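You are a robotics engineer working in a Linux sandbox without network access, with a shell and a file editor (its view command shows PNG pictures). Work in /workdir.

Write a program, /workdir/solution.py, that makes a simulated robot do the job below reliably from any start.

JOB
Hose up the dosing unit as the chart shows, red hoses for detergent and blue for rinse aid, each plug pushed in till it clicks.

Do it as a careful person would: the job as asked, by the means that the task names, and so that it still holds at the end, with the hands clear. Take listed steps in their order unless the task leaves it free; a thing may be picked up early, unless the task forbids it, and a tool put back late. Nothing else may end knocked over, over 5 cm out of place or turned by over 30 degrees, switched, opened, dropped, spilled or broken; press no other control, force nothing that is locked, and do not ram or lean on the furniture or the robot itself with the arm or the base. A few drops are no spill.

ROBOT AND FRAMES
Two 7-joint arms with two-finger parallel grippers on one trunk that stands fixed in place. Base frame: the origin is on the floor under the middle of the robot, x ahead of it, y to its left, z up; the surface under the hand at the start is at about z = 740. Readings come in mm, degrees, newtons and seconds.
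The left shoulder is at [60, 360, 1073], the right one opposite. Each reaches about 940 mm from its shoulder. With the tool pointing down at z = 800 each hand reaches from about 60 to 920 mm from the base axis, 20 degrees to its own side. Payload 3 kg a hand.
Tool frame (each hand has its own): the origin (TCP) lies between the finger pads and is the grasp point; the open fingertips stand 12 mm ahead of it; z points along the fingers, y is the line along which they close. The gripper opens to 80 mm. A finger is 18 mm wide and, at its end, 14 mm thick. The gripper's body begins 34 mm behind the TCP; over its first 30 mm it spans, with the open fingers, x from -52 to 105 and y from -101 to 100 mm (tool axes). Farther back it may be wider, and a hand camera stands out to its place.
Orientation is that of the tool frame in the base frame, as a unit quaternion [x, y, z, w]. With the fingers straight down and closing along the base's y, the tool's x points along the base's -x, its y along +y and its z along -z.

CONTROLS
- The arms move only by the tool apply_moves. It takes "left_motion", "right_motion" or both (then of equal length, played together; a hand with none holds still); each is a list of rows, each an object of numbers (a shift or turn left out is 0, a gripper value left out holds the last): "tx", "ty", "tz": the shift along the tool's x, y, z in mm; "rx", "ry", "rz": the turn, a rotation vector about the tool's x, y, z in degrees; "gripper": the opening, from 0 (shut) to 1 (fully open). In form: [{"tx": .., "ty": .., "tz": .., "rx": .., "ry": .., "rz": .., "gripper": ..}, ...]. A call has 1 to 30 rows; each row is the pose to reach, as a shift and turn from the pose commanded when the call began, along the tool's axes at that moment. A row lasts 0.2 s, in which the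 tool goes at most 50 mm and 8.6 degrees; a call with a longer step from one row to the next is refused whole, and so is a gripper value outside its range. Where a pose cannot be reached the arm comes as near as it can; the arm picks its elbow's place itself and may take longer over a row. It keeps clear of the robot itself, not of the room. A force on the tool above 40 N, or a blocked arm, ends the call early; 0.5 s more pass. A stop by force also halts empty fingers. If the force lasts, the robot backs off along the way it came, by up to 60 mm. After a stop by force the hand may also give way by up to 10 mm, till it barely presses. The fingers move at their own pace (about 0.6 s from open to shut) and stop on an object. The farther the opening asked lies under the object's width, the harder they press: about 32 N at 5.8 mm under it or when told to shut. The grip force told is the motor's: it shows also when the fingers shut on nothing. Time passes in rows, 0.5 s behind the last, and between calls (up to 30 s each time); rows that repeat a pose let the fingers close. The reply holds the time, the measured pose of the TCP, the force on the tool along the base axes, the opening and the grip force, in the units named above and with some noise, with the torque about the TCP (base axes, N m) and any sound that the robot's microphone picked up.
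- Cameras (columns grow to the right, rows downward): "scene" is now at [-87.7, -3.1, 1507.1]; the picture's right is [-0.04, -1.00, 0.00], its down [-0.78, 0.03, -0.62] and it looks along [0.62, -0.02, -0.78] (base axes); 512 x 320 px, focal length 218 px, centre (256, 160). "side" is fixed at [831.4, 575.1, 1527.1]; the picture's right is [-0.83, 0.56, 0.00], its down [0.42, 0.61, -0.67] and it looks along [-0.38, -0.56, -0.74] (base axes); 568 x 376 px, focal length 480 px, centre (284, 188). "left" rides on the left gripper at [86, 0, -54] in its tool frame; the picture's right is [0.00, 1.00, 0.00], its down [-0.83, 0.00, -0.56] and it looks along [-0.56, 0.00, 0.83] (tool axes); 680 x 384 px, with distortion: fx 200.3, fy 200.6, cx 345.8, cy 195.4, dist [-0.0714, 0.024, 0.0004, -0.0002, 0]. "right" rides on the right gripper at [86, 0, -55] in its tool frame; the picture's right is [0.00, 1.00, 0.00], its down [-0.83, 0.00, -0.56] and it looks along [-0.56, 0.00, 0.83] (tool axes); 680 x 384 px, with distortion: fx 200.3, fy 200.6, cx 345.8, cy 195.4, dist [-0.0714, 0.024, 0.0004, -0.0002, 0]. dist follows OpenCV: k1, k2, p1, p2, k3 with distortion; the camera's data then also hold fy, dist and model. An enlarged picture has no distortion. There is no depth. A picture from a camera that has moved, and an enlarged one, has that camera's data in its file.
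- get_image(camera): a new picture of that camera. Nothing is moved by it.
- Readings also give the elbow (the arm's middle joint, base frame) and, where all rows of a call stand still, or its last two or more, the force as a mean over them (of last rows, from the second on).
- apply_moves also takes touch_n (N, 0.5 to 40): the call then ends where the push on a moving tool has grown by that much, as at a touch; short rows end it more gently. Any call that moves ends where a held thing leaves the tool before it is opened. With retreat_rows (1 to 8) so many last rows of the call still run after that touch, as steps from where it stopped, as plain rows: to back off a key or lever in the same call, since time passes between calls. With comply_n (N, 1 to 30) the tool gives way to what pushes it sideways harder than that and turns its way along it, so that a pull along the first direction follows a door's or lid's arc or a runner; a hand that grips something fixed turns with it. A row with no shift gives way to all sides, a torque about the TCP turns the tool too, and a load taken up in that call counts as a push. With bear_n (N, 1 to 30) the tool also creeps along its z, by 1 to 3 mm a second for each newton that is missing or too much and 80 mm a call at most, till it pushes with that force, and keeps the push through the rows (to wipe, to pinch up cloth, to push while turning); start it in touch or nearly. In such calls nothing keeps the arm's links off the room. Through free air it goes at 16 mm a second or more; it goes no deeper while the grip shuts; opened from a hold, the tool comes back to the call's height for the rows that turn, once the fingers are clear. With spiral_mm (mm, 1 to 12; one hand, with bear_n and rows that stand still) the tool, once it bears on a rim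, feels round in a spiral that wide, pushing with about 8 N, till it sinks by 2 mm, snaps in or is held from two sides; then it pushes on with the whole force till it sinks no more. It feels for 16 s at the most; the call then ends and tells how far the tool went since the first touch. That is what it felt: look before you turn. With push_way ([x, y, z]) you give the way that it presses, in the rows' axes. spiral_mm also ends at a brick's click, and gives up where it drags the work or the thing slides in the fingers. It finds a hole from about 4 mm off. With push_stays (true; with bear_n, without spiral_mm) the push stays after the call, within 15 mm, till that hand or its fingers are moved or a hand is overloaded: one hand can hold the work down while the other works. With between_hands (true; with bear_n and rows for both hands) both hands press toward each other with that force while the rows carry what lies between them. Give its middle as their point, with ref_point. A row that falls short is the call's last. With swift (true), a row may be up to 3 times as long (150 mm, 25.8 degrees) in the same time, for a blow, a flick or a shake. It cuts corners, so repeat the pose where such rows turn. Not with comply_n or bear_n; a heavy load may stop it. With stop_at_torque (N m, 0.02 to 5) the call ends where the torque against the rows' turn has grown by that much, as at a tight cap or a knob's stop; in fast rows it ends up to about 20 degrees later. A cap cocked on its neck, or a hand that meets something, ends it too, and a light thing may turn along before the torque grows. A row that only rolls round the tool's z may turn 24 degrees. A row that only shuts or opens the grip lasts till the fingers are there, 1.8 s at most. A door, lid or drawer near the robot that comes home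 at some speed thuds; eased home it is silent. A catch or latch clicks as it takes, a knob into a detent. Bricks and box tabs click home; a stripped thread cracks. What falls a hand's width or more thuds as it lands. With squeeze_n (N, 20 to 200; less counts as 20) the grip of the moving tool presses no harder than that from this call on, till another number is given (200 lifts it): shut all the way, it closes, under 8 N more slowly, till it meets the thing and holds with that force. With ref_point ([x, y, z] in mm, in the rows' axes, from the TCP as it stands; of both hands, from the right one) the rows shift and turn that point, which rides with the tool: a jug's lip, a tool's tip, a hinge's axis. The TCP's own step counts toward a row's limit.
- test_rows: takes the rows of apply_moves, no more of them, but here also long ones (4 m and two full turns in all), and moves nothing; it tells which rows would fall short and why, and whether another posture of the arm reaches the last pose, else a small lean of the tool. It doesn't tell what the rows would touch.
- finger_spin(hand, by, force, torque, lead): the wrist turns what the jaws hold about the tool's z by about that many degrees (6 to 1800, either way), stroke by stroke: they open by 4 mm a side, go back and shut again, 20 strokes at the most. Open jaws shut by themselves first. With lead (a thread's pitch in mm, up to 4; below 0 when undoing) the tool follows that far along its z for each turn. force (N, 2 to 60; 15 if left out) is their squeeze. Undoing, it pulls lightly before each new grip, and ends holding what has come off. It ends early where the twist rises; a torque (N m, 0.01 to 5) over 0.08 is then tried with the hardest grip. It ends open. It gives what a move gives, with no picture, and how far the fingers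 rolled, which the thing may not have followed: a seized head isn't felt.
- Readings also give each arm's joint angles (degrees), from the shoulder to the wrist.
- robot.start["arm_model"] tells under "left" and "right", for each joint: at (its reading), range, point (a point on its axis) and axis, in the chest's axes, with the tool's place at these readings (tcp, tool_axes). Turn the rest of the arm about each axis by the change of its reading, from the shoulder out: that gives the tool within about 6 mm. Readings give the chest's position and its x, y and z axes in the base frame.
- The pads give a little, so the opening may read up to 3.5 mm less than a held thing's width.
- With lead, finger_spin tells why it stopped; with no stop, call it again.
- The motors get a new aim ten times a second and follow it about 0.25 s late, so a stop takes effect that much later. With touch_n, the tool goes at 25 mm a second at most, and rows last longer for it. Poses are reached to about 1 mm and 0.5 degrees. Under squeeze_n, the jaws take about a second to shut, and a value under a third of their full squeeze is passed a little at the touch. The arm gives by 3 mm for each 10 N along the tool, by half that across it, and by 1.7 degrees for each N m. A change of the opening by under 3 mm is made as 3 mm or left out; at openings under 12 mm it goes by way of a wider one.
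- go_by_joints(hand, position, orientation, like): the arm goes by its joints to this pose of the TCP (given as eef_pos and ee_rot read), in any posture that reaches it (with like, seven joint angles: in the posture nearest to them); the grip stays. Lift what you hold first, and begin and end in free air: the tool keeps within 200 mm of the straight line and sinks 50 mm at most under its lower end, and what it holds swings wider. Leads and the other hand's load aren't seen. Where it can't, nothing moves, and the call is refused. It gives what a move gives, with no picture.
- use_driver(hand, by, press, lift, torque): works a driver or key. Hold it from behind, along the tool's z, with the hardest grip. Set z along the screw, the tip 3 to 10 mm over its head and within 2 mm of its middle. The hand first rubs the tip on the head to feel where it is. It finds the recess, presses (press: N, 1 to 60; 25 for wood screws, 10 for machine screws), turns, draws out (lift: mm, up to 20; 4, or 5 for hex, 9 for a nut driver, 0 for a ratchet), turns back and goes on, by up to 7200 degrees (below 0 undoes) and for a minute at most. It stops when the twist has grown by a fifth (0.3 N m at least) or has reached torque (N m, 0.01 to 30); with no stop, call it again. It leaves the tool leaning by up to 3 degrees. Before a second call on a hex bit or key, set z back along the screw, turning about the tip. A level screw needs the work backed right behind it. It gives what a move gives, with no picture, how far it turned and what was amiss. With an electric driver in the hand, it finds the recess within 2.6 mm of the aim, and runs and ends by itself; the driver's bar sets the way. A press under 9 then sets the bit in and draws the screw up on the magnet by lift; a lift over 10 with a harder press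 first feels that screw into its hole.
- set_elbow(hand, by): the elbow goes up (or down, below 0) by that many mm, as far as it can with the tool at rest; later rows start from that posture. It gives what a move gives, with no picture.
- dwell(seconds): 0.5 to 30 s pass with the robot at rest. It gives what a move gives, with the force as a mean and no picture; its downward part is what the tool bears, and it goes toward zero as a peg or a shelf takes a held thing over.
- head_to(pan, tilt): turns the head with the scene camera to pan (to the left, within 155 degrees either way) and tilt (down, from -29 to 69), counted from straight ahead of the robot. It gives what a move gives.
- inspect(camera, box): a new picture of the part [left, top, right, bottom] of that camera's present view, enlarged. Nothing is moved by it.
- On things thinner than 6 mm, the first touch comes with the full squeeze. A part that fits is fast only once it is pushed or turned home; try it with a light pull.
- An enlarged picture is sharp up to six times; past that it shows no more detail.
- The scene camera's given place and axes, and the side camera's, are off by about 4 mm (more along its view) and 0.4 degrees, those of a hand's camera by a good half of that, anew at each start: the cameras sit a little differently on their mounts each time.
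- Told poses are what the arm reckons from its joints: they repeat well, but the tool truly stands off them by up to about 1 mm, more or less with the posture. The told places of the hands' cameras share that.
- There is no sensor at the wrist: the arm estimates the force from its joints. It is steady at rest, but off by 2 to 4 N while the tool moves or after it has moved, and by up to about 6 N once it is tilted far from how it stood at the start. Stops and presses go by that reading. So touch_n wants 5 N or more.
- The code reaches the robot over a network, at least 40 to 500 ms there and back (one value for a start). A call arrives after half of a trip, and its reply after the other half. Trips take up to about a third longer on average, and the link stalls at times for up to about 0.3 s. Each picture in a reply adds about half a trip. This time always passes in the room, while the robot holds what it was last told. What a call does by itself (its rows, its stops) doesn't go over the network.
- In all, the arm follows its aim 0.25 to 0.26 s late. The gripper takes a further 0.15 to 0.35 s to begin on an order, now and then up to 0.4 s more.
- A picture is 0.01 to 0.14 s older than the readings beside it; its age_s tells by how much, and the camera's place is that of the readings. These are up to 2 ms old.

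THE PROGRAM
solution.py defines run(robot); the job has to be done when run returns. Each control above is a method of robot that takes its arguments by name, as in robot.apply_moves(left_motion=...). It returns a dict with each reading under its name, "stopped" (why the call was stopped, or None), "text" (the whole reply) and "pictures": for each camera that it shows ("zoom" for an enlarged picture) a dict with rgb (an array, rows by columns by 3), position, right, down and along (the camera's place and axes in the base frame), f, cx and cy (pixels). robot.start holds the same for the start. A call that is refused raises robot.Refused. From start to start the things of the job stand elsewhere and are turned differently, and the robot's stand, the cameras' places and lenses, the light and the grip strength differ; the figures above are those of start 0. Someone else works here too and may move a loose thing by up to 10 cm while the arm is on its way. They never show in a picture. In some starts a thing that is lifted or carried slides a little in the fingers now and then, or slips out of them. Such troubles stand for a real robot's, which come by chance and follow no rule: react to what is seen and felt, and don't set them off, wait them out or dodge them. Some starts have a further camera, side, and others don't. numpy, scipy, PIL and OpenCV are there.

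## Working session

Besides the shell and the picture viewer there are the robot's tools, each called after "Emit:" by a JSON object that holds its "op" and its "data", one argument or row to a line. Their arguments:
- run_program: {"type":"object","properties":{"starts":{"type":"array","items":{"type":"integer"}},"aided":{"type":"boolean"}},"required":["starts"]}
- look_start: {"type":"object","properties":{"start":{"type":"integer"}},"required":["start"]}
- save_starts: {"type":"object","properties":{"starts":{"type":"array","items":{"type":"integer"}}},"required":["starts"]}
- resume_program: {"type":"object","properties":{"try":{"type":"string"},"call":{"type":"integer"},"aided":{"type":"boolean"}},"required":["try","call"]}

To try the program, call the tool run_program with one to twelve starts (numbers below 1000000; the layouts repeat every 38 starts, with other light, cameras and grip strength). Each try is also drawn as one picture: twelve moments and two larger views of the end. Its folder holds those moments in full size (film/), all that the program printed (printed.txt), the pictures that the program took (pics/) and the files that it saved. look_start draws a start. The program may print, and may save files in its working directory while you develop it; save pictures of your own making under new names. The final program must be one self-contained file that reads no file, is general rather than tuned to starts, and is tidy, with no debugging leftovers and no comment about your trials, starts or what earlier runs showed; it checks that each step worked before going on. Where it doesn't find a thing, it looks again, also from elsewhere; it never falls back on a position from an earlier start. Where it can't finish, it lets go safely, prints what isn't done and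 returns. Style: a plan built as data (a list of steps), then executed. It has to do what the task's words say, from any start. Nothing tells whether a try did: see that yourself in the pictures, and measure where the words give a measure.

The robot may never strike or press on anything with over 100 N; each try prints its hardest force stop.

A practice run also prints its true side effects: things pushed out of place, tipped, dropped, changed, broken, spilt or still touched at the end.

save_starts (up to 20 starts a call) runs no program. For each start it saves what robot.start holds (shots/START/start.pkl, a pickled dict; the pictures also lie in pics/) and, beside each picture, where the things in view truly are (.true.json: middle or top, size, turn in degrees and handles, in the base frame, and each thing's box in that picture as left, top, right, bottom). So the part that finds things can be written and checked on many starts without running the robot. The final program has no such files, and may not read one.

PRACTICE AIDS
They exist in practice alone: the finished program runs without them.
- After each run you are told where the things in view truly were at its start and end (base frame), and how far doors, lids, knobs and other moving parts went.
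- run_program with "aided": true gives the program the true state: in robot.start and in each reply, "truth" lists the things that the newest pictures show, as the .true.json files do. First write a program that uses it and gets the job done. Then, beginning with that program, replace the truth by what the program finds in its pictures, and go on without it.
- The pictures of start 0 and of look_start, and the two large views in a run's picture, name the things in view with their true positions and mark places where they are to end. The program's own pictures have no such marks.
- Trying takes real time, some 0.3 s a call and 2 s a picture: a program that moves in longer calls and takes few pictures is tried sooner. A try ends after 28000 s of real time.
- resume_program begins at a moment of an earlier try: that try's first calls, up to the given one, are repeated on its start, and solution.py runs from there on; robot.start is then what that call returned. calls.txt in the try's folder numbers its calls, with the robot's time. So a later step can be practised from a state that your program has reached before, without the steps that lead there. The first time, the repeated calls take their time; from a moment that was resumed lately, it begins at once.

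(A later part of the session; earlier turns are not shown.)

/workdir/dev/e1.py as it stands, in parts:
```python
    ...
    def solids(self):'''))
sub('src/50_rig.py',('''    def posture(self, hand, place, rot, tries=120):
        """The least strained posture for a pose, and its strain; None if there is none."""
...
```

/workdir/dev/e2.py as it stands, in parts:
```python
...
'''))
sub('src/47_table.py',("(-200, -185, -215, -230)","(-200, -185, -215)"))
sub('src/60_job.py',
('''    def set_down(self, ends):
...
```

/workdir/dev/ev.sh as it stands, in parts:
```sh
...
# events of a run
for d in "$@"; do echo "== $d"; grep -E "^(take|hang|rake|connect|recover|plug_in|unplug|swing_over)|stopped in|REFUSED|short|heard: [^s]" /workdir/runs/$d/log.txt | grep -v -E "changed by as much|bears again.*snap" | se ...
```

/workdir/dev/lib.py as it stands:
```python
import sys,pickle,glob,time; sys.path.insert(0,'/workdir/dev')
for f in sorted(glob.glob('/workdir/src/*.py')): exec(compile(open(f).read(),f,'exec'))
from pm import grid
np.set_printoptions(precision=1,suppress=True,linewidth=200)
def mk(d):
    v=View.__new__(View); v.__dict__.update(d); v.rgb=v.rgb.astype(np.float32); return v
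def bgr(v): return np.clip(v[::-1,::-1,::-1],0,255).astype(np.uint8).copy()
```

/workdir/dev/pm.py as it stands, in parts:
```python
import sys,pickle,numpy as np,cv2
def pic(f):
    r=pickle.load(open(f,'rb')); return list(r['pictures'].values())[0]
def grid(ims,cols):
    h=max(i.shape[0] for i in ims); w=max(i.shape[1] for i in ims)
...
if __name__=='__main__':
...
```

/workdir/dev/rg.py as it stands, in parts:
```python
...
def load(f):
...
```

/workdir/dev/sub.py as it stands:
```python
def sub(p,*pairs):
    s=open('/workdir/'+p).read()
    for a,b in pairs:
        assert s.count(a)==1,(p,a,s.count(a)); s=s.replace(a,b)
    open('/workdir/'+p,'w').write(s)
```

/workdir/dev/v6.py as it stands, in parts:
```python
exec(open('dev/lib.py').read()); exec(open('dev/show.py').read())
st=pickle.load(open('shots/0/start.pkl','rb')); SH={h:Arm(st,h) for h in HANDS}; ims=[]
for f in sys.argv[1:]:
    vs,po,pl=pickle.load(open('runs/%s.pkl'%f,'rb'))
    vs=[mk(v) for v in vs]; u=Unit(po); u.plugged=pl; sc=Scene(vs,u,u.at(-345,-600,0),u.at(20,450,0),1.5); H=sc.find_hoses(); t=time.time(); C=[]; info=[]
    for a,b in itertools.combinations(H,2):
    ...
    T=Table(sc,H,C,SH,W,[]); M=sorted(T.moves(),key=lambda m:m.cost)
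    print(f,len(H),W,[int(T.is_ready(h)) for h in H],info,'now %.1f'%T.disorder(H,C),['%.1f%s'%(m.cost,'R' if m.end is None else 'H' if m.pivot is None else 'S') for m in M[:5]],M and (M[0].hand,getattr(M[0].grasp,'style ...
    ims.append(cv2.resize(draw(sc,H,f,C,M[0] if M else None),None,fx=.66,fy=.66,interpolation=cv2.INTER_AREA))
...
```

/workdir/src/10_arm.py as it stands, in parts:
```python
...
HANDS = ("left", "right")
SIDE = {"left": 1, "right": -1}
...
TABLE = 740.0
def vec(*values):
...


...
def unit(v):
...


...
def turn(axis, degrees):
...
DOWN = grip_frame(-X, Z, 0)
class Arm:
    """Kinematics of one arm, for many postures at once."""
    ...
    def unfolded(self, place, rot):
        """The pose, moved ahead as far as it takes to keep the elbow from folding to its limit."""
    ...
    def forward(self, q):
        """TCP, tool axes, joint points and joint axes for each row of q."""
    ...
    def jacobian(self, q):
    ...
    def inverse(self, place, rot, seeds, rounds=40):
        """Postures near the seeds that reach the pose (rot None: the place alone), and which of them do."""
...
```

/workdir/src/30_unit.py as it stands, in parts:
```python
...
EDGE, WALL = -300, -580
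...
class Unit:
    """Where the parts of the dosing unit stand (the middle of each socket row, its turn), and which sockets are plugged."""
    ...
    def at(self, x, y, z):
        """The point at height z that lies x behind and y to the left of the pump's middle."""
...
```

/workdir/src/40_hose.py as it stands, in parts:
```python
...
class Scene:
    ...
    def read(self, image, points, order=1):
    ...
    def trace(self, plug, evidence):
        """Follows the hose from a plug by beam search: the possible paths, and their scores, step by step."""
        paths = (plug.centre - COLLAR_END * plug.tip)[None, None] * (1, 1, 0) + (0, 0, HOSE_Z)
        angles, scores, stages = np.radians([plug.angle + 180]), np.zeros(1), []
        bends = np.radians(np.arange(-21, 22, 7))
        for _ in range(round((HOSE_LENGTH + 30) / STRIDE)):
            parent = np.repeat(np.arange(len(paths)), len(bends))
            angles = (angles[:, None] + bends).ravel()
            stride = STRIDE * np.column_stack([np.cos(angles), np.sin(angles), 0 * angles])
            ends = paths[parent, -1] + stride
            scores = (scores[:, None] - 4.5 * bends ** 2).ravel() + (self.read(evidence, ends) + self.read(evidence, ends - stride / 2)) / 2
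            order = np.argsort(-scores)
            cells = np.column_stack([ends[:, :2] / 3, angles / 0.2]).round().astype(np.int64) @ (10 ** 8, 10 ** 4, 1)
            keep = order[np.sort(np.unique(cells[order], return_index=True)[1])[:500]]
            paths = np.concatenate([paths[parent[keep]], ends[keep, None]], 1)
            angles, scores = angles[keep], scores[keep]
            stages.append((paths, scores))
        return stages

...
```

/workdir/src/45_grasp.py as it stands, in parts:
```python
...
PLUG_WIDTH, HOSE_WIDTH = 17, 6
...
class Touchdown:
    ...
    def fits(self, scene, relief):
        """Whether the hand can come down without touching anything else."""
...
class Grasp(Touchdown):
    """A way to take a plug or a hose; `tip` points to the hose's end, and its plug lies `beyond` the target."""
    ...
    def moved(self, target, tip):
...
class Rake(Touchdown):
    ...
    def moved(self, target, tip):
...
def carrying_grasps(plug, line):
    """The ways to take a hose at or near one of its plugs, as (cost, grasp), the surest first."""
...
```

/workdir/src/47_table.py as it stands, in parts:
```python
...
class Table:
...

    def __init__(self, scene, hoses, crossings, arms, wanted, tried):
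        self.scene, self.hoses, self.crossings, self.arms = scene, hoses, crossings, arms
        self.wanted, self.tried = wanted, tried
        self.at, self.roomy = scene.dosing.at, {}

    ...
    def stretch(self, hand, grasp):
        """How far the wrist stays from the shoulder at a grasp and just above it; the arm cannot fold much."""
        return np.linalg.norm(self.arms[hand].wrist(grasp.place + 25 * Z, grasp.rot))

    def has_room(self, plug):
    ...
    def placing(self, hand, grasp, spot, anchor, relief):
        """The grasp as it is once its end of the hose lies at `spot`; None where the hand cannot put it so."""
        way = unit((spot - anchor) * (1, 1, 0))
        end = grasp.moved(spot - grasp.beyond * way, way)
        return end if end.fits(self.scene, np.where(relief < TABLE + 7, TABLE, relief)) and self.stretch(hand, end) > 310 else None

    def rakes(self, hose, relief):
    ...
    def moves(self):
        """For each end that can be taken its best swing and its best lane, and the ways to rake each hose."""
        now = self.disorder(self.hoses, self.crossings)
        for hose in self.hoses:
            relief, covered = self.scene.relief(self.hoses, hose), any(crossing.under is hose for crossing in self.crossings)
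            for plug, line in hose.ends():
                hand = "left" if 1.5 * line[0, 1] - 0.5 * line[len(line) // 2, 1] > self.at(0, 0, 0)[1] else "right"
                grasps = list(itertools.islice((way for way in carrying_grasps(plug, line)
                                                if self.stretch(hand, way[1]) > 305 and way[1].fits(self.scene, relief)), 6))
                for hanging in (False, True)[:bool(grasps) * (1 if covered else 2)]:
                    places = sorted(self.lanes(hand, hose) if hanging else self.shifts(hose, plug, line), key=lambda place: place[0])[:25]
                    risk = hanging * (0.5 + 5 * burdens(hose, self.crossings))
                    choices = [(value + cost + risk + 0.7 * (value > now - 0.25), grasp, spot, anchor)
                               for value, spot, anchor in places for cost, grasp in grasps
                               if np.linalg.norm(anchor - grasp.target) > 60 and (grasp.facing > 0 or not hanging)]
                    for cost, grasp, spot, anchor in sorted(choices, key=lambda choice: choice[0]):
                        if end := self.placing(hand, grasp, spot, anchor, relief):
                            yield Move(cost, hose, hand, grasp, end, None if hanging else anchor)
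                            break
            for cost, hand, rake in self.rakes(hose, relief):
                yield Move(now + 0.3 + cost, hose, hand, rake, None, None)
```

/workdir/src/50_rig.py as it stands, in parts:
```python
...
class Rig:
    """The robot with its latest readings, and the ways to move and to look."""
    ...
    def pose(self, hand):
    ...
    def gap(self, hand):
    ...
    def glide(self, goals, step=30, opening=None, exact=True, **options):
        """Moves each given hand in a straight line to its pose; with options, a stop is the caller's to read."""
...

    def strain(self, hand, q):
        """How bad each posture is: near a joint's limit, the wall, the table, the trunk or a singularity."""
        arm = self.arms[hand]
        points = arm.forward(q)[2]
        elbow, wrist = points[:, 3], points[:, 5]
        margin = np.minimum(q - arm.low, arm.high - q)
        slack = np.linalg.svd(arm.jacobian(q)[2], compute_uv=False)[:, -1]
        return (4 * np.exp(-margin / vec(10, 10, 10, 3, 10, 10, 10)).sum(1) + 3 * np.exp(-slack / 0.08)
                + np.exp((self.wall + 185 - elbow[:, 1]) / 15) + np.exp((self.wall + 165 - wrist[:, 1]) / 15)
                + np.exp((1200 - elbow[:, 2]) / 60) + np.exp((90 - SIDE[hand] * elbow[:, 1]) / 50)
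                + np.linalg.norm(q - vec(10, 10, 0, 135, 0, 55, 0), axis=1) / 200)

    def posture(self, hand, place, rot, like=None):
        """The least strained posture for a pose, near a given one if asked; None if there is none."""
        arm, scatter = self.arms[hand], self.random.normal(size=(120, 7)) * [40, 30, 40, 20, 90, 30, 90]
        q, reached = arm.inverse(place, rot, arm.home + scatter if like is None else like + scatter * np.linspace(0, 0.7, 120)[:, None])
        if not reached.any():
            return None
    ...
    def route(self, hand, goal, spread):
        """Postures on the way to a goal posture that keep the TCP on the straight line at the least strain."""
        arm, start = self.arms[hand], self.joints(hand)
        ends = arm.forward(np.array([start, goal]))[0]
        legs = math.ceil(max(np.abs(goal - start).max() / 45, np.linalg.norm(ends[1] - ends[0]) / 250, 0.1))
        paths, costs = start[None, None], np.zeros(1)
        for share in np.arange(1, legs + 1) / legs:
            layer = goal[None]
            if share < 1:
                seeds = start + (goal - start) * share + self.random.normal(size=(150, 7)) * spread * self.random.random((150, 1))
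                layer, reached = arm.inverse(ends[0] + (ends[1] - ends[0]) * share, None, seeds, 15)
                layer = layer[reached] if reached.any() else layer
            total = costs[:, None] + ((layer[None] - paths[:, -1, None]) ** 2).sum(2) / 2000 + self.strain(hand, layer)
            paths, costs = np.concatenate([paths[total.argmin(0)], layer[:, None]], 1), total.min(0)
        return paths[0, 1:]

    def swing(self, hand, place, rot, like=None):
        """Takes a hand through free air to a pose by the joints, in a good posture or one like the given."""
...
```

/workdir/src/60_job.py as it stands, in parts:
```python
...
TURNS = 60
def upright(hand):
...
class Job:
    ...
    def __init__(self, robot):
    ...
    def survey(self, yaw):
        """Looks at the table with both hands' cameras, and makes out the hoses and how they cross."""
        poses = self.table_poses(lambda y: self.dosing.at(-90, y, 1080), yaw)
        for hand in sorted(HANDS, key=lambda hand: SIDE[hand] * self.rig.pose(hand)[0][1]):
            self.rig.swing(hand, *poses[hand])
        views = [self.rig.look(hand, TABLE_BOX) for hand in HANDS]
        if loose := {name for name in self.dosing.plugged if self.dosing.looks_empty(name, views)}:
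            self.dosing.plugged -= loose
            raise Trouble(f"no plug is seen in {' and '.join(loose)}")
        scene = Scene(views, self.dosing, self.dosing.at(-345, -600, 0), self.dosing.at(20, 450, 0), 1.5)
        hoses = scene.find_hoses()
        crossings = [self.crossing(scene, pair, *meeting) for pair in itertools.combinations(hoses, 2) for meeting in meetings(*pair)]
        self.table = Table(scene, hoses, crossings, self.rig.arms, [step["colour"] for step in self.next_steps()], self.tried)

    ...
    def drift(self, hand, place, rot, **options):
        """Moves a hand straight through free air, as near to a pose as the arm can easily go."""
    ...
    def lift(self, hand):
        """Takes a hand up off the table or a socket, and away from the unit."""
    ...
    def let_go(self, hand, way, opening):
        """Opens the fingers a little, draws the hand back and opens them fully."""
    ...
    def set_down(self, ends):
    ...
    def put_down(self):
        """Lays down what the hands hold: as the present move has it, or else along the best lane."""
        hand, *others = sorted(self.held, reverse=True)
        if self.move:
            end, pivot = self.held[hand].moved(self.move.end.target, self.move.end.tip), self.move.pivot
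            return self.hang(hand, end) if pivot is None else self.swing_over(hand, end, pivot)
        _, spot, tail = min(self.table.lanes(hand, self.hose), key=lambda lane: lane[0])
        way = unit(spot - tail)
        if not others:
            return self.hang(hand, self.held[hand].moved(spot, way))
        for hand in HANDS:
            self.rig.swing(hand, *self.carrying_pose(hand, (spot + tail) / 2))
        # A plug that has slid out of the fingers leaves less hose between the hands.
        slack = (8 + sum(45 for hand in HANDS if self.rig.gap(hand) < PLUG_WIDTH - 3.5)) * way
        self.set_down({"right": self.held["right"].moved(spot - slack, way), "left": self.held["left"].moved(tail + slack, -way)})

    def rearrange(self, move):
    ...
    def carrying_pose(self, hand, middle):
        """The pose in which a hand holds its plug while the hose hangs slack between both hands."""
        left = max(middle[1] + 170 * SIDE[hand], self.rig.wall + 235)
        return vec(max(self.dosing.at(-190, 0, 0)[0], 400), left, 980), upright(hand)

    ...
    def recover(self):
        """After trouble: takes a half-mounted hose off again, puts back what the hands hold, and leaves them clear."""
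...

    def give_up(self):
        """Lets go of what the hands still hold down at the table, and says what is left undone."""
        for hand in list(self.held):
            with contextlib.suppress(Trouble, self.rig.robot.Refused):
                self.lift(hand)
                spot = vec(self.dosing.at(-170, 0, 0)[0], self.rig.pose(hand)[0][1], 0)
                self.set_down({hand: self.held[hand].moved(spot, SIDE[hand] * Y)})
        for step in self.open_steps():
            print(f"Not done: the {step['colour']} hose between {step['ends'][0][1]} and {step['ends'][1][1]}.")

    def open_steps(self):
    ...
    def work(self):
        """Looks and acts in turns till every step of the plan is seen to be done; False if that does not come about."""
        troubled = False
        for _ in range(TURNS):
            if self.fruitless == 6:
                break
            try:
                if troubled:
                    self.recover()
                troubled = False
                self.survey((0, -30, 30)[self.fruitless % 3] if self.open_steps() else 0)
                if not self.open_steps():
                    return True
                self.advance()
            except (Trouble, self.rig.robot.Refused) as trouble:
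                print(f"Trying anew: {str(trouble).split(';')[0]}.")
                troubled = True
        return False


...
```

```bash
cd /workdir && f=runs/029_start1021/log.txt; n=$(grep -n 'forearm' $f | head -1 | cut -d: -f1); C() { sed -E 's/array//g; s/ +/ /g; s/\{.*\}//; s/\. / /g; s/out of reach, approached as far as the arm can//' | cut -c1-170; }; sed -n "$((n-26)),$((n-17))p" $f | C; echo ...; sed -n 432,469p $f | grep -v -E ' l \[|park left' | C | head -30; python - <<'P'
exec(open('dev/lib.py').read())
st=pickle.load(open('shots/0/start.pkl','rb')); a=Arm(st,'right'); print(a.low,a.high)
u=Unit(pickle.load(open('runs/029_start1021/s01.pkl','rb'))[1]); print('wall',u.at(0,WALL,0)[1])
for q in([163,-38,-112,156,63,-32,-83],[113,-12,-60,156,107,-24,-88],[75,-20,-56,160,76,21,-97],[73,-23,-46,165,61,11,-102],[59,-22,-34,164,52,19,-93]):
    P=a.forward(np.array(q,float))[2][0]; print(P[3],P[5],P[6])
P
```

```text
take right (([318 , -84.8, 748.5]), ([-0.5, -0.9, 0 ]), 17, (-20, 0, 1, 0, 0, 0))
 #340 518s go_by r [ 432.8 -178.8 1040.9] q[ 11 -25 4 153 49 49 -38] g80.0 F[-2 -1 1] 
 #341 521s go_by r [ 407 -147 1003.] q[ 70 -17 -16 166 72 -28 -79] g80.0 F[-2 0 -1] 
 #342 523s go_by r [ 382 -116 964.6] q[ 99 -10 -41 151 109 -24 -119] g80.0 F[-1 -1 -1] 
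 #343 525s go_by r [356.8 -84.6 925.3] q[ 142 -26 -87 140 126 -29 -144] g80.0 F[-1 0 0] 
 #344 526s apply r [356 -85.1 826.4] q[ 164 -28 -111 153 75 -21 -92] g80.0 F[-2 0 -1] 
look_closely right (([318 , -84.8, 748.5]), ([-0.5, -0.9, 0 ]), 17, (-20, 0, 1, 0, 0, 0))
 corrected [0.6 1.4 0 ] [-0.5 -0.8 0 ]
 #346 529s apply r [354.2 -83.2 816.1] q[ 163 -34 -111 154 68 -28 -86] g29.0 F[-3 -2 -1] 
 #347 530s apply r [344 -84.4 805.4] q[ 163 -39 -112 156 64 -33 -84] g29.0 F[0 0 0] ['touch_n'] right hand : row 4 (row 4: joint 1, 6 at its end (1 is at the shoulder); s
...
survey 0
 #372 565s go_by r [ 418 -294.1 1079.6] q[ -9 -28 17 142 8 74 -22] g79.8 F[-1 0 0] 
 #373 567s go_by r [ 457.8 -209.9 1079.9] q[ -3 -13 20 129 9 78 13] g79.8 F[-3 0 0] 
 hoses [('red', 1, [[-91.0, 206.0, 72], [-186.0, -310.0, 261]]), ('blue', 1, [[-230.0, -105.0, 240], [-99.0, 386.0, 93]])]
advance
rearrange 
take right (([318 , -84.9, 748.5]), ([-0.5, -0.9, 0 ]), 17, (-20, 0, 1, 0, 0, 0))
 #380 578s go_by r [ 433.4 -178.6 1041.8] q[ 15 -17 0 142 26 64 -19] g79.8 F[-3 -1 0] 
 #381 581s go_by r [ 407.7 -147.3 1003 ] q[ 35 -24 -15 162 80 39 -71] g79.8 F[-4 0 0] 
 #382 583s go_by r [ 382.2 -116.5 964.3] q[ 97 -12 -41 152 109 -22 -123] g79.8 F[ 0 0 -2] 
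 #383 585s go_by r [356.7 -84.9 926.1] q[ 142 -25 -87 140 128 -28 -146] g79.8 F[-2 0 -1] 
 #384 587s apply r [356.1 -84.9 825.8] q[ 163 -29 -111 154 74 -22 -92] g79.8 F[-2 -1 0] 
look_closely right (([318 , -84.9, 748.5]), ([-0.5, -0.9, 0 ]), 17, (-20, 0, 1, 0, 0, 0))
 corrected [0.8 1.7 0 ] [-0.5 -0.9 0 ]
 #386 589s apply r [353.4 -82.9 815.6] q[ 163 -34 -111 154 68 -27 -87] g29.0 F[-2 0 0] 
 #387 590s apply r [344.1 -83.3 806.1] q[ 163 -39 -111 155 64 -32 -85] g29.0 F[-2 0 -1] ['touch_n'] right hand : row 4 (row 4: joint 1, 6 at its end (1 is at the shoulder
 #388 592s apply r [342.2 -84.8 802.1] q[ 164 -39 -112 156 62 -33 -83] g29.0 F[-2 0 0] ['touch_n'] right hand : row 3 (row 3: joint 1, 6 at its end (1 is at the shoulder)
 #389 593s apply r [342.2 -85.8 806.7] q[ 163 -38 -111 156 64 -32 -84] g29.0 F[-2 0 0] 
 #390 594s apply r [340.3 -85.6 802.8] q[ 163 -39 -112 156 62 -33 -83] g29.0 F[-1 -1 0] ['touch_n'] right hand : row 3 (row 3: joint 1, 6 at its end (1 is at the shoulder
 #391 595s apply r [340.6 -86.9 807.1] q[ 163 -38 -111 157 63 -32 -83] g29.0 F[-2 -1 -1] 
recover
 #392 596s dwell 
 #394 598s apply r [340.6 -86.7 807.1] q[ 163 -38 -111 157 63 -32 -83] g29.0 F[-2 -1 -1] 
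 #395 600s apply r [340 -86.2 832.9] q[ 162 -26 -107 158 69 -22 -82] g29.0 F[-3 0 -2] 
 #396 601s apply r [363.8 -86.6 862.4] q[ 157 -25 -103 146 103 -21 -119] g29.0 F[-2 -2 -1] 
 #399 605s apply r [363.5 -86.6 862.1] q[ 157 -25 -103 146 103 -21 -118] g79.6 F[-2 0 -1] 
park right
 #400 607s go_by r [ 367.4 -159.1 916.8] q[ 100 -12 -47 162 93 -20 -103] g79.6 F[-3 0 0] 
 #401 609s go_by r [ 403.4 -166.5 932.8] q[ 73 -23 -46 165 61 11 -102] g79.6 F[-4 -1 -2] stopped (right hand): the arm was blocked (forearm on something outside); the com
[-164.  -99. -164.    6. -164.  -33. -209.] [164.  99. 164. 174. 164. 179. 119.]
wall -559.7977917439885
[ 292.1 -350.8 1303. ] [ 233.3 -108.4  999.6] [ 332.9 -114.4  903.4]
[ 136.  -355.4 1390.7] [ 250.5 -112.1 1104.5] [ 333.7 -173.9 1012.5]
[ 109.7 -440.3 1385.7] [ 334.7 -269.1 1113.1] [ 411.2 -251.5  998.9]
[  96.4 -445.  1386.3] [ 292.9 -242.5 1113.1] [ 387.2 -224.7 1013.1]
[  71.6 -430.9 1391.6] [ 300.4 -250.9 1128. ] [ 396.2 -222.7 1031.9]
```

```bash
cd /workdir && cat > dev/st.py <<'P'
exec(open('dev/lib.py').read()); import re,types
st=pickle.load(open('shots/0/start.pkl','rb')); rig=Rig(types.SimpleNamespace(start=st)); R=[]; S=[]
for d in sorted(glob.glob('runs/02[3-69]_*')):
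    rig.wall=Unit(pickle.load(open(d+'/s01.pkl','rb'))[1]).at(0,WALL,0)[1]; ph=None; L=open(d+'/log.txt').read().split('\n'); last={}
    for i,l in enumerate(L):
        if l and not l.startswith(' ') and not l.startswith('look_cl'): ph=l; n=0
        for m in re.finditer(r' ([lr]) \[(.*?)\] q\[(.*?)\]',l):
            h='left' if m[1]=='l' else 'right'; q=np.array(m[3].split(),float); p=np.array(m[2].split(),float)
            if 'go_by' in l and h=='right' and h in last:
                e=rig.arms[h].forward(np.linspace(last[h],q,9))[2][:,3,1]-rig.wall; S.append((e.min(),e[0],e[-1],d[5:],l.split()[0],ph.split()[0],'blocked' in l))
            last[h]=q
            if 'touch_n' in l and ph.split()[0] in('take','rake_out','hang','swing_over') and n==0 and (p[2]<772 or 'short' in l):
                n=1; R.append((rig.strain(h,q[None])[0],d[5:],ph.split()[0],h,p,q.astype(int),'short' in l))
R.sort(key=lambda r:-r[0]); print(len(R),np.percentile([r[0] for r in R],[50,90,97]))
for r in R[:16]: print('%.1f'%r[0],*r[1:])
S=[s for s in S if not('1021' in s[3] and s[1]<135)]; S.sort(key=lambda r:r[0]); print(len(S))
for r in S[:14]: print('%.0f (%.0f -> %.0f)'%r[:3],*r[3:])
P
python dev/st.py
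```

```text
992 [0.7 1.8 3. ]
38.1 024_start114 swing_over right [ 373.7 -406.9  754.5] [-15  18  -4 163 -46  -1 -50] False
30.0 025_start258 swing_over right [ 423.5 -398.7  756.8] [ -30   20   21  152   46   16 -146] False
29.1 024_start114 swing_over right [ 403.6 -401.8  754.6] [-18  19   2 159 -37   1 -61] False
23.2 025_start258 swing_over right [ 409.  -403.4  755.1] [-18  19   3 159 -34   1 -73] False
20.0 023_start76 swing_over right [ 433.  -397.4  754. ] [-18  20   5 155 -28   4 -70] False
15.8 023_start76 swing_over right [ 402.3 -409.7  754. ] [-14  19   0 160 -26   0 -73] False
12.2 025_start258 swing_over right [ 348.9 -410.2  757.4] [-21  15   9 160 -84  22 -12] False
12.1 023_start107 swing_over right [ 364.1 -392.6  754.9] [ -5  17 -10 165 -40  -4 -53] False
10.5 024_start114 swing_over right [ 433.8 -393.8  754.4] [-14  20   3 156 -25   3 -70] False
10.4 024_start114 take right [ 374.3 -399.8  752.8] [ -9  18  -5 165 -29  -3 -60] False
9.6 029_start1021 take right [344.  -84.4 805.4] [ 163  -39 -112  156   64  -33  -84] True
9.2 029_start1021 take right [344.1 -83.3 806.1] [ 163  -39 -111  155   64  -32  -85] True
7.9 024_start152 swing_over right [ 403.3 -378.5  754.8] [-11  18   0 160 -29   0 -61] False
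7.0 024_start152 swing_over right [ 418.2 -386.6  754.1] [-11  19   1 158 -23   1 -67] False
6.7 024_start152 swing_over right [ 433.2 -386.2  755.2] [-12  20   3 156 -22   3 -73] False
6.2 029_start1019 take right [ 361.7 -391.2  753.7] [ -4  17  -8 167 -28  -4 -61] False
5104
115 (200 -> 115) 029_start1021 #401 park True
120 (204 -> 120) 029_start1021 #361 park True
141 (141 -> 194) 024_start182 #462 plug_in False
142 (142 -> 182) 024_start127 #1006 plug_in False
142 (142 -> 192) 025_start203 #325 plug_in False
143 (143 -> 193) 023_start79 #202 plug_in False
143 (143 -> 189) 025_start220 #549 plug_in False
143 (143 -> 195) 023_start89 #242 plug_in False
144 (144 -> 201) 024_start148 #202 plug_in False
144 (144 -> 199) 025_start165 #247 plug_in False
144 (144 -> 193) 025_start296 #458 plug_in False
146 (146 -> 186) 023_start98 #201 plug_in False
146 (146 -> 195) 026_start334 #466 plug_in False
146 (146 -> 185) 024_start144 #427 plug_in False
```

```bash
cd /workdir && cat > dev/st2.py <<'P'
import re,glob,numpy as np,collections
B=collections.defaultdict(lambda:(0,))
for d in sorted(glob.glob('runs/02[3-69]_*')):
    for l in open(d+'/log.txt'):
        if l.strip() and not l.startswith(' ') and not l.startswith('look_cl'): ph=l.split()[0]
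        for m in re.finditer(r' ([lr]) \[(.*?)\] q\[(.*?)\]',l):
            q=list(map(int,m[3].split())); k=(m[1],ph,d[5:]); B[k]=max(B[k],(abs(q[0]),q,m[2]))
for h in 'lr':
    R=sorted(((v,k) for k,v in B.items() if k[0]==h),reverse=True); print(h,len(R),[sum(r[0][0]>t for r in R) for t in (70,80,90,100,110,120)])
    for v,k in R[:9]: print('  ',k[1:],v[1:])
P
python dev/st2.py
```

```text
l 382 [176, 157, 124, 102, 85, 73]
   ('plug_in', '023_start89') ([131, 47, -75, 148, 45, 0, 29], '468.8  47.2 949.3')
   ('plug_in', '026_start119') ([131, 46, -75, 148, 42, 0, 30], '471.6  47.2 948.8')
   ('plug_in', '029_start1011') ([131, 46, -76, 147, 45, 1, 27], '471.2  46.1 947.7')
   ('plug_in', '025_start165') ([131, 46, -77, 150, 33, -2, 39], '470.3  46.5 949.4')
   ('plug_in', '025_start203') ([131, 45, -76, 149, 38, 0, 33], '470.5  47.2 948.2')
   ('plug_in', '024_start148') ([131, 45, -80, 152, 14, -4, 55], '470.1  46.6 948.7')
   ('plug_in', '025_start174') ([131, 44, -77, 150, 30, -1, 40], '469.5  46.6 948.4')
   ('plug_in', '026_start123') ([131, 44, -78, 150, 27, -2, 43], '469.6  47.8 948.1')
   ('plug_in', '024_start144') ([131, 43, -77, 149, 35, 0, 34], '471.1  47.4 948.9')
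r 407 [164, 142, 122, 114, 89, 66]
   ('take', '029_start1021') ([164, -28, -111, 153, 75, -21, -92], '356.  -85.1 826.4')
   ('recover', '029_start1021') ([163, -36, -111, 157, 64, -31, -83], '341.1 -87.  810.9')
   ('park', '029_start1021') ([157, -25, -103, 146, 103, -21, -118], '363.5 -86.6 862.1')
   ('hang', '029_start1018') ([150, 51, -104, 146, 56, 66, -82], '340.6 -55.2 963.4')
   ('hang', '026_start115') ([148, 57, -110, 153, 57, 68, -96], ' 354.9 -136.9  964. ')
   ('plug_in', '023_start77') ([132, 46, -81, 149, 17, 3, 55], '470.4 -49.2 947.7')
   ('plug_in', '026_start115') ([132, 45, -81, 150, 16, 2, 56], '471.5 -50.4 947.1')
   ('plug_in', '025_start163') ([132, 44, -81, 150, 12, 2, 58], '471.5 -51.  947.4')
   ('plug_in', '023_start87') ([132, 44, -83, 150, 2, 2, 66], '472.1 -50.8 947.8')
```

```bash
cd /workdir && cat > dev/st3.py <<'P'
exec(open('dev/lib.py').read()); import re,types,ast
st=pickle.load(open('shots/0/start.pkl','rb')); rig=Rig(types.SimpleNamespace(start=st)); rig.wall=-900; R=[]; G=[]
for d in sorted(glob.glob('runs/02[4-69]_*')):
    for l in open(d+'/log.txt'):
        if l.startswith(('take','swing_over','hang')):
            w=l.split(); t=ast.literal_eval(l[l.index('('):l.rindex('))')+2].replace('array','').replace('np.float64','').replace('np.int64','')); G.append((d[5:],w[0],w[1],Grasp('red',vec(*t[0]),unit(vec(*t[1])),t[2],*t[3])))
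print(len(G)); t0=time.time()
seeds=np.array([[q1,20,q3,150,q5,50,q7] for q1,q3 in((0,0),(60,-20),(-30,40)) for q5,q7 in((-50,-10),(50,-70),(50,40),(0,-150))],float)
for d,k,h,g in G:
    q,ok=rig.arms[h].inverse(g.place,g.rot,seeds,25); R.append((rig.strain(h,q[ok]).min() if ok.any() else 99,d,k,h,g))
print('each',(time.time()-t0)/len(G)); R.sort(key=lambda r:-r[0])
for s,d,k,h,g in R[:12]:
    q=rig.posture(h,g.place,g.rot); print('%.1f'%s,None if q is None else ('%.1f'%rig.strain(h,q[None])[0],q.astype(int)),d,k,h,g.target[:2],g.tip[:2],g.style)
P
python dev/st3.py
```

```text
756
each 0.008193249424929341
2.0 ('1.5', array([ -30,   45,   52,  149, -126,   23,   74])) 029_start1021 take right [318.  -84.8] [-0.5 -0.9] (-20, 0, 1, 0, 0, 0)
2.0 ('1.5', array([ -28,   43,   51,  149, -127,   21,   76])) 029_start1021 take right [318.  -84.9] [-0.5 -0.9] (-20, 0, 1, 0, 0, 0)
1.7 ('1.4', array([ -21,   36,   53,  151, -128,   31,   84])) 029_start1021 swing_over right [318.  -81.9] [-0.5 -0.9] (-20, 12, 1, 0, 0, 0)
1.5 ('1.4', array([ -17,   36,   37,  137, -130,   12,   67])) 029_start1021 take right [ 423.4 -103.8] [-0.3 -0.9] (-20, 12, 1, 0, 0, 0)
1.5 ('1.1', array([-45,  39,  56, 157, -93,  32,  53])) 025_start296 take right [ 314.2 -183. ] [-0.7 -0.7] (0, 0, 1, 0, 0, 0)
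1.4 ('1.1', array([-87,  38,  56, 158, -94,  31, -16])) 029_start1019 take right [ 361.5 -396.1] [-0.3 -1. ] (0, 0, 1, 0, 0, 0)
1.4 ('1.4', array([  91,  -40, -122,  158,  -94,   33,  -20])) 029_start1019 swing_over right [ 362.5 -391.3] [-0.2 -1. ] (0, 0, 1, 0, 0, 0)
1.4 ('1.1', array([-74,  33,  51, 158, -92,  25,  -1])) 029_start1018 swing_over right [ 362.3 -362.6] [-0.4 -0.9] (0, 0, 1, 0, 0, 0)
1.4 ('1.1', array([-67,  29,  45, 158, -90,  20,  -1])) 026_start334 swing_over right [ 363.3 -363. ] [-0.4 -0.9] (0, 0, 1, 0, 0, 0)
1.4 ('1.2', array([-60,  26,  39, 158, -88,  16,  -1])) 025_start220 swing_over right [ 362.8 -359.1] [-0.4 -0.9] (0, 0, 1, 0, 0, 0)
1.4 ('1.1', array([-75,  34,  52, 158, -92,  26,  -1])) 025_start258 swing_over right [ 363.4 -358.5] [-0.4 -0.9] (0, 0, 1, 0, 0, 0)
1.4 ('1.4', array([-43,  22,  25, 158, -84,   9,  -7])) 024_start182 swing_over right [ 363.4 -355.4] [-0.3 -0.9] (0, 0, 1, 0, 0, 0)
```

```bash
cd /workdir && cp -r src dev/src_029 && python - <<'P'
exec(open('dev/sub.py').read())
sub('src/50_rig.py',
('''    def strain(self, hand, q):
        """How bad each posture is: near a joint's limit, the wall, the table, the trunk or a singularity."""
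        arm = self.arms[hand]
        points = arm.forward(q)[2]
        elbow, wrist = points[:, 3], points[:, 5]
        margin = np.minimum(q - arm.low, arm.high - q)
        slack = np.linalg.svd(arm.jacobian(q)[2], compute_uv=False)[:, -1]
        return (4 * np.exp(-margin / vec(10, 10, 10, 3, 10, 10, 10)).sum(1) + 3 * np.exp(-slack / 0.08)
                + np.exp((self.wall + 185 - elbow[:, 1]) / 15) + np.exp((self.wall + 165 - wrist[:, 1]) / 15)
                + np.exp((1200 - elbow[:, 2]) / 60) + np.exp((90 - SIDE[hand] * elbow[:, 1]) / 50)
                + np.linalg.norm(q - vec(10, 10, 0, 135, 0, 55, 0), axis=1) / 200)

    def posture(self, hand, place, rot, like=None):
        """The least strained posture for a pose, near a given one if asked; None if there is none."""
        arm, scatter = self.arms[hand], self.random.normal(size=(120, 7)) * [40, 30, 40, 20, 90, 30, 90]
        q, reached = arm.inverse(place, rot, arm.home + scatter if like is None else like + scatter * np.linspace(0, 0.7, 120)[:, None])
''','''    def nearness(self, hand, q):
        """How near each posture brings the elbow and the wrist to the wall, the table or the trunk."""
        points = self.arms[hand].forward(q)[2]
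        elbow, wrist = points[:, 3], points[:, 5]
        return (np.exp((self.wall + 185 - elbow[:, 1]) / 15) + np.exp((self.wall + 165 - wrist[:, 1]) / 15)
                + np.exp((1200 - elbow[:, 2]) / 60) + np.exp((90 - SIDE[hand] * elbow[:, 1]) / 50))

    def strain(self, hand, q):
        """How bad each posture is: near an obstacle, a joint's limit or a singularity, or far from the usual."""
        arm = self.arms[hand]
        margin = np.minimum(q - arm.low, arm.high - q)
        slack = np.linalg.svd(arm.jacobian(q)[2], compute_uv=False)[:, -1]
        return (self.nearness(hand, q) + 4 * np.exp(-margin / vec(10, 10, 10, 3, 10, 10, 10)).sum(1) + 3 * np.exp(-slack / 0.08)
                + np.linalg.norm(q - vec(10, 10, 0, 135, 0, 55, 0), axis=1) / 200)

    def is_easy(self, hand, place, rot):
        """Whether an arm reaches a pose in a posture with little strain."""
        q = self.posture(hand, place, rot, seeds=50)
        return q is not None and self.strain(hand, q[None])[0] < 5

    def posture(self, hand, place, rot, like=None, seeds=120):
        """The least strained posture for a pose, near a given one if asked; None if there is none."""
        arm, scatter = self.arms[hand], self.random.normal(size=(seeds, 7)) * [40, 30, 40, 20, 90, 30, 90]
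        q, reached = arm.inverse(place, rot, arm.home + scatter if like is None else like + scatter * np.linspace(0, 0.7, seeds)[:, None])
'''),
('''            total = costs[:, None] + ((layer[None] - paths[:, -1, None]) ** 2).sum(2) / 2000 + self.strain(hand, layer)
            paths, costs = np.concatenate([paths[total.argmin(0)], layer[:, None]], 1), total.min(0)
''','''            best = np.argsort(costs)[:60]
            paths, costs, change = paths[best], costs[best], layer[None] - paths[best, -1, None]
            halfway = self.nearness(hand, (layer - change / 2).reshape(-1, 7)).reshape(len(best), -1)
            total = costs[:, None] + (change ** 2).sum(2) / 2000 + halfway + self.strain(hand, layer)
            paths, costs = np.concatenate([paths[total.argmin(0)], layer[:, None]], 1), total.min(0)
'''))
sub('src/47_table.py',
('''    def __init__(self, scene, hoses, crossings, arms, wanted, tried):
        self.scene, self.hoses, self.crossings, self.arms = scene, hoses, crossings, arms
''','''    def __init__(self, scene, hoses, crossings, rig, wanted, tried):
        self.scene, self.hoses, self.crossings, self.rig = scene, hoses, crossings, rig
'''),
('''        return np.linalg.norm(self.arms[hand].wrist(grasp.place + 25 * Z, grasp.rot))
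''','''        return np.linalg.norm(self.rig.arms[hand].wrist(grasp.place + 25 * Z, grasp.rot))

    def allows(self, hand, grasp, relief, least_stretch):
        """Whether an arm can bring its hand down at ease for a grasp, without touching anything else."""
        return self.stretch(hand, grasp) > least_stretch and grasp.fits(self.scene, relief) and self.rig.is_easy(hand, grasp.place, grasp.rot)
'''),
('''        return end if end.fits(self.scene, np.where(relief < TABLE + 7, TABLE, relief)) and self.stretch(hand, end) > 310 else None
''','''        return end if self.allows(hand, end, np.where(relief < TABLE + 7, TABLE, relief), 310) else None
'''),
('''                grasps = list(itertools.islice((way for way in carrying_grasps(plug, line)
                                                if self.stretch(hand, way[1]) > 305 and way[1].fits(self.scene, relief)), 6))
''','''                grasps = list(itertools.islice((way for way in carrying_grasps(plug, line) if self.allows(hand, way[1], relief, 305)), 6))
'''))
sub('src/60_job.py',
('crossings, self.rig.arms, [step','crossings, self.rig, [step'),
('self.rig.wall + 235)','self.rig.wall + 280)'),
('''        for hand in HANDS:
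            self.rig.swing(hand, *self.carrying_pose(hand, (spot + tail) / 2))
        # A plug that has slid out of the fingers leaves less hose between the hands.
        slack = (8 + sum(45 for hand in HANDS if self.rig.gap(hand) < PLUG_WIDTH - 3.5)) * way
        self.set_down({"right": self.held["right"].moved(spot - slack, way), "left": self.held["left"].moved(tail + slack, -way)})
''','''        middle = np.mean([self.rig.pose(hand)[0] for hand in HANDS], 0)
        for hand in HANDS:
            self.rig.swing(hand, *self.carrying_pose(hand, middle))
        self.rig.glide({hand: self.carrying_pose(hand, (spot + tail) / 2) for hand in HANDS}, exact=False)
        self.set_down({"right": self.laying("right", spot, way), "left": self.laying("left", tail, -way)})

    def laying(self, hand, spot, tip):
        """The grasp that lays a held plug down near a spot; if the plug has slid out, the fingers hold the hose behind it."""
        grasp = self.held[hand]
        if self.rig.gap(hand) < PLUG_WIDTH - 3.5:
            grasp = Grasp(grasp.colour, grasp.target, tip, HOSE_WIDTH, rise=6, beyond=80)
        return grasp.moved(spot - (8 + grasp.beyond) * tip, tip)
'''),
('''    def give_up(self):
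        """Lets go of what the hands still hold down at the table, and says what is left undone."""
        for hand in list(self.held):
            with contextlib.suppress(Trouble, self.rig.robot.Refused):
                self.lift(hand)
                spot = vec(self.dosing.at(-170, 0, 0)[0], self.rig.pose(hand)[0][1], 0)
                self.set_down({hand: self.held[hand].moved(spot, SIDE[hand] * Y)})
        for step in self.open_steps():
''','''    def release(self):
        """The plainest way to empty the hands: each goes down upright in front of the unit and opens just above the table."""
        rig = self.rig
        for hand in list(self.held):
            with contextlib.suppress(Trouble, rig.robot.Refused):
                self.lift(hand)
                spot = self.dosing.at(-170, 0, 0) * X + rig.pose(hand)[0] * Y
                rig.swing(hand, *rig.arms[hand].unfolded(spot + (TABLE + 120) * Z, upright(hand)))
                self.drift(hand, spot + (TABLE + 25) * Z, upright(hand), step=5, touch_n=7)
            with contextlib.suppress(Trouble, rig.robot.Refused):
                self.let_go(hand, Z, 40)

    def give_up(self):
        """Lets go of what the hands still hold, and says what is left undone."""
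        self.release()
        for step in self.open_steps():
'''),
('''        troubled = False
        for _ in range(TURNS):
            if self.fruitless == 6:
                break
            try:
                if troubled:
                    self.recover()
                troubled = False
''','''        troubles = 0
        for _ in range(TURNS):
            if self.fruitless == 6 or troubles == 8:
                break
            try:
                if troubles > 3:
                    self.release()
                if troubles:
                    self.recover()
                troubles = 0
'''),
('                troubled = True\n','                troubles += 1\n'))
P
sed -i 's/SH={h:Arm(st,h) for h in HANDS}/import types; SH=Rig(types.SimpleNamespace(start=st))/; s/u.plugged=pl; sc=/u.plugged=pl; SH.wall=u.at(0,WALL,0)[1]; sc=/; s/M and (M\[0\].hand/"%.1fs"%(time.time()-t),M and (M[0].hand/' dev/v6.py
cat > dev/rt.py <<'P'
exec(open('dev/lib.py').read()); import types
st=pickle.load(open('shots/0/start.pkl','rb')); st=dict(st); rig=Rig(types.SimpleNamespace(start=st)); rig.wall=-560; a=rig.arms['right']
park=a.unfolded(vec(378,-380,1080),turn(Z,45)@DOWN)
for q0 in([155,-26,-102,146,104,-22,-120],[157,-25,-103,146,103,-21,-118],[73,-23,-46,165,61,11,-102],[75,-20,-56,160,76,21,-97]):
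    st['right_joint angles']=q0; out=[]; t=time.time()
    for k in range(6):
        P=np.vstack([q0,rig.route('right',rig.posture('right',*park),15)]); Q=np.vstack([np.linspace(p,q,9)[1:] for p,q in zip(P,P[1:])])
        out.append(a.forward(Q)[2][:,3,1].min()-rig.wall)
    print(a.forward(np.array(q0,float))[2][0,3,1]+560,np.array(out),(time.time()-t)/6)
g=Grasp('red',vec(318,-84.8,748.5),unit(vec(-.5,-.87,0)),17,-20); print([rig.is_easy('right',g.place,g.rot) for _ in range(8)])
P
python dev/rt.py; ls runs/029_start1021/s*.pkl | tr '\n' ' ' | sed 's/runs.029_start1021.//g'
```

```text
208.10554363849616 [62.  96.1 57.4 47.3 56.8 81.3] 0.06860037644704182
215.270238247267 [ 99.8  94.2  63.3  59.2 127.   70.8] 0.07037691275278728
114.98177291783367 [113.9 110.9 119.1 113.4 112.3 107. ] 0.0575255552927653
119.74129447774874 [119.9 117.8 122.7 119.5 123.6 113.9] 0.0678861935933431
[np.True_, np.True_, np.True_, np.True_, np.True_, np.True_, np.True_, np.True_]
s01.pkl s02.pkl s03.pkl s04.pkl s05.pkl s06.pkl s07.pkl s08.pkl s09.pkl s10.pkl s11.pkl s12.pkl s13.pkl s14.pkl s15.pkl s16.pkl 
```

```bash
cd /workdir && cat >> dev/rt.py <<'P'
for _ in range(4):
    q=rig.posture('right',g.place,g.rot); print(q.astype(int),rig.strain('right',q[None]),a.forward(q)[2][0,3])
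st['right_joint angles']=[155,-26,-102,146,104,-22,-120]
for sp in(15,35):
    P=rig.route('right',rig.posture('right',*park),sp); print(P.astype(int),a.forward(P)[2][:,3,1]+560)
P
python dev/rt.py | tail -n +6; grep -m1 -A0 'corrected' runs/029_start1021/log.txt >/dev/null; grep -B1 -A1 '#340 ' runs/029_start1021/log.txt | cut -c1-200
```

```text
[  84   25  -26  146  133   14 -130] [1.8] [ 115.3 -160.9 1326.1]
[  91   27  -32  147  131   16 -125] [1.8] [  99.2 -153.1 1322.8]
[  89   26  -30  147  131   16 -127] [1.8] [ 104.7 -155.7 1324. ]
[  88   26  -29  147  132   15 -127] [1.8] [ 107.5 -157.1 1324.6]
[[ 129   -4  -71  156  103  -28 -101]
 [  44  -34  -43  166   34   44  -91]
 [   2  -41   -5  165   29   56  -97]
 [ -18  -44   13  155   10   68  -57]] [249.3  70.6 185.9 270.8]
[[ 116    4  -54  156  102  -28 -118]
 [   9  -34    9  169   37   38  -88]
 [  -9  -29   11  152   19   72  -77]
 [ -18  -44   13  155    9   68  -57]] [293.1 194.8 230.8 269.4]
take right (array([318. , -84.8, 748.5]), array([-0.5, -0.9,  0. ]), 17, (-20, 0, 1, 0, 0, 0))
  #340 518s go_by r [ 432.8 -178.8 1040.9] q[ 11 -25   4 153  49  49 -38] g80.0 F[-2 -1  1]  
  #341 521s go_by r [ 407. -147. 1003.] q[ 70 -17 -16 166  72 -28 -79] g80.0 F[-2  0 -1]  
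```

```bash
cd /workdir && cat > dev/st4.py <<'P'
exec(open('dev/lib.py').read()); import re,types,ast
st=pickle.load(open('shots/0/start.pkl','rb')); rig=Rig(types.SimpleNamespace(start=st)); R=[]
for d in sorted(glob.glob('runs/02[4-69]_*')):
    rig.wall=Unit(pickle.load(open(d+'/s01.pkl','rb'))[1]).at(0,WALL,0)[1]
    for l in open(d+'/log.txt'):
        if l.startswith(('take','swing_over','hang')):
            w=l.split(); h=w[1]; t=ast.literal_eval(l[l.index('('):l.rindex('))')+2].replace('array','').replace('np.float64','').replace('np.int64','')); g=Grasp('red',vec(*t[0]),unit(vec(*t[1])),t[2],*t[3])
            if t[3][0]==43: continue
            q=rig.posture(h,g.place,g.rot,seeds=50); p=None if q is None else rig.posture(h,*rig.arms[h].unfolded(g.place+170*Z,g.rot),q,seeds=50)
            s=(99,99,99) if p is None else (*rig.strain(h,np.array([q,p])),((p-q)**2).sum()/1000)
            R.append((s,d[5:],w[0],h,g.target[:2],g.tip[:2],g.style[:3]))
print(len(R))
for k in range(3):
    print(np.percentile([r[0][k] for r in R],[50,90,95,98]))
for r in sorted(R,key=lambda r:-max(r[0]))[:18]: print(np.array(r[0]),*r[1:])
P
python dev/st4.py
```

```text
424
[1.  1.6 1.8 1.9]
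[0.8 1.4 1.7 2.9]
[ 3.2 10.  14.1 15.9]
[ 1.1  0.9 17.8] 024_start125 swing_over right [ 348.4 -193.9] [-0.2 -1. ] (0, 12, 1)
[ 1.3  1.6 17.4] 024_start127 swing_over right [ 273.1 -141.4] [-0.1 -1. ] (0, 0, 1)
[ 1.3  0.9 17.2] 025_start165 take right [ 410.3 -124.5] [ 0.4 -0.9] (0, 12, 1)
[ 1.   0.7 16.7] 026_start116 swing_over left [367.3 209.2] [-0.3  1. ] (0, -12, 1)
[ 1.5  1.4 16.6] 025_start258 swing_over right [ 303.4 -184. ] [-0.1 -1. ] (0, 0, 1)
[ 1.8  1.  16.5] 025_start220 take right [ 301.5 -186.2] [-0.4 -0.9] (0, 0, 1)
[ 1.8  0.9 16.1] 026_start121 hang right [ 357.4 -319.5] [ 0. -1.] (0, 0, 1)
[ 1.   1.5 16. ] 025_start165 swing_over right [ 303.1 -118. ] [-0.2 -1. ] (0, 12, 1)
[ 1.4  1.5 15.9] 025_start258 swing_over right [ 393.4 -149. ] [ 0.2 -1. ] (0, 12, 1)
[ 1.2  2.  15.9] 025_start258 take right [ 329.5 -148.8] [-0.1 -1. ] (0, 12, 1)
[ 1.6  1.5 15.7] 025_start258 swing_over right [ 318.4 -199.8] [-0.2 -1. ] (0, 0, 1)
[ 1.2  0.8 15.6] 025_start190 swing_over left [373.  279.9] [-0.3  1. ] (0, 0, 1)
[ 1.6  1.8 15.5] 025_start258 swing_over right [ 363.4 -358.5] [-0.4 -0.9] (0, 0, 1)
[ 1.2  1.7 15.2] 029_start1015 swing_over right [ 372.9 -182. ] [-0.2 -1. ] (0, 12, 1)
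[ 1.   1.6 15.2] 026_start334 take right [ 353.7 -145.8] [-0.2 -1. ] (0, 12, 1)
[ 2.   5.5 15. ] 029_start1021 take right [318.  -84.8] [-0.5 -0.9] (-20, 0, 1)
[ 1.2  1.7 15. ] 024_start144 take right [ 355.7 -188.5] [-0.3 -0.9] (0, 12, 1)
[ 1.1  0.6 14.7] 026_start116 take left [466.1 222.1] [0. 1.] (0, -12, 1)
```

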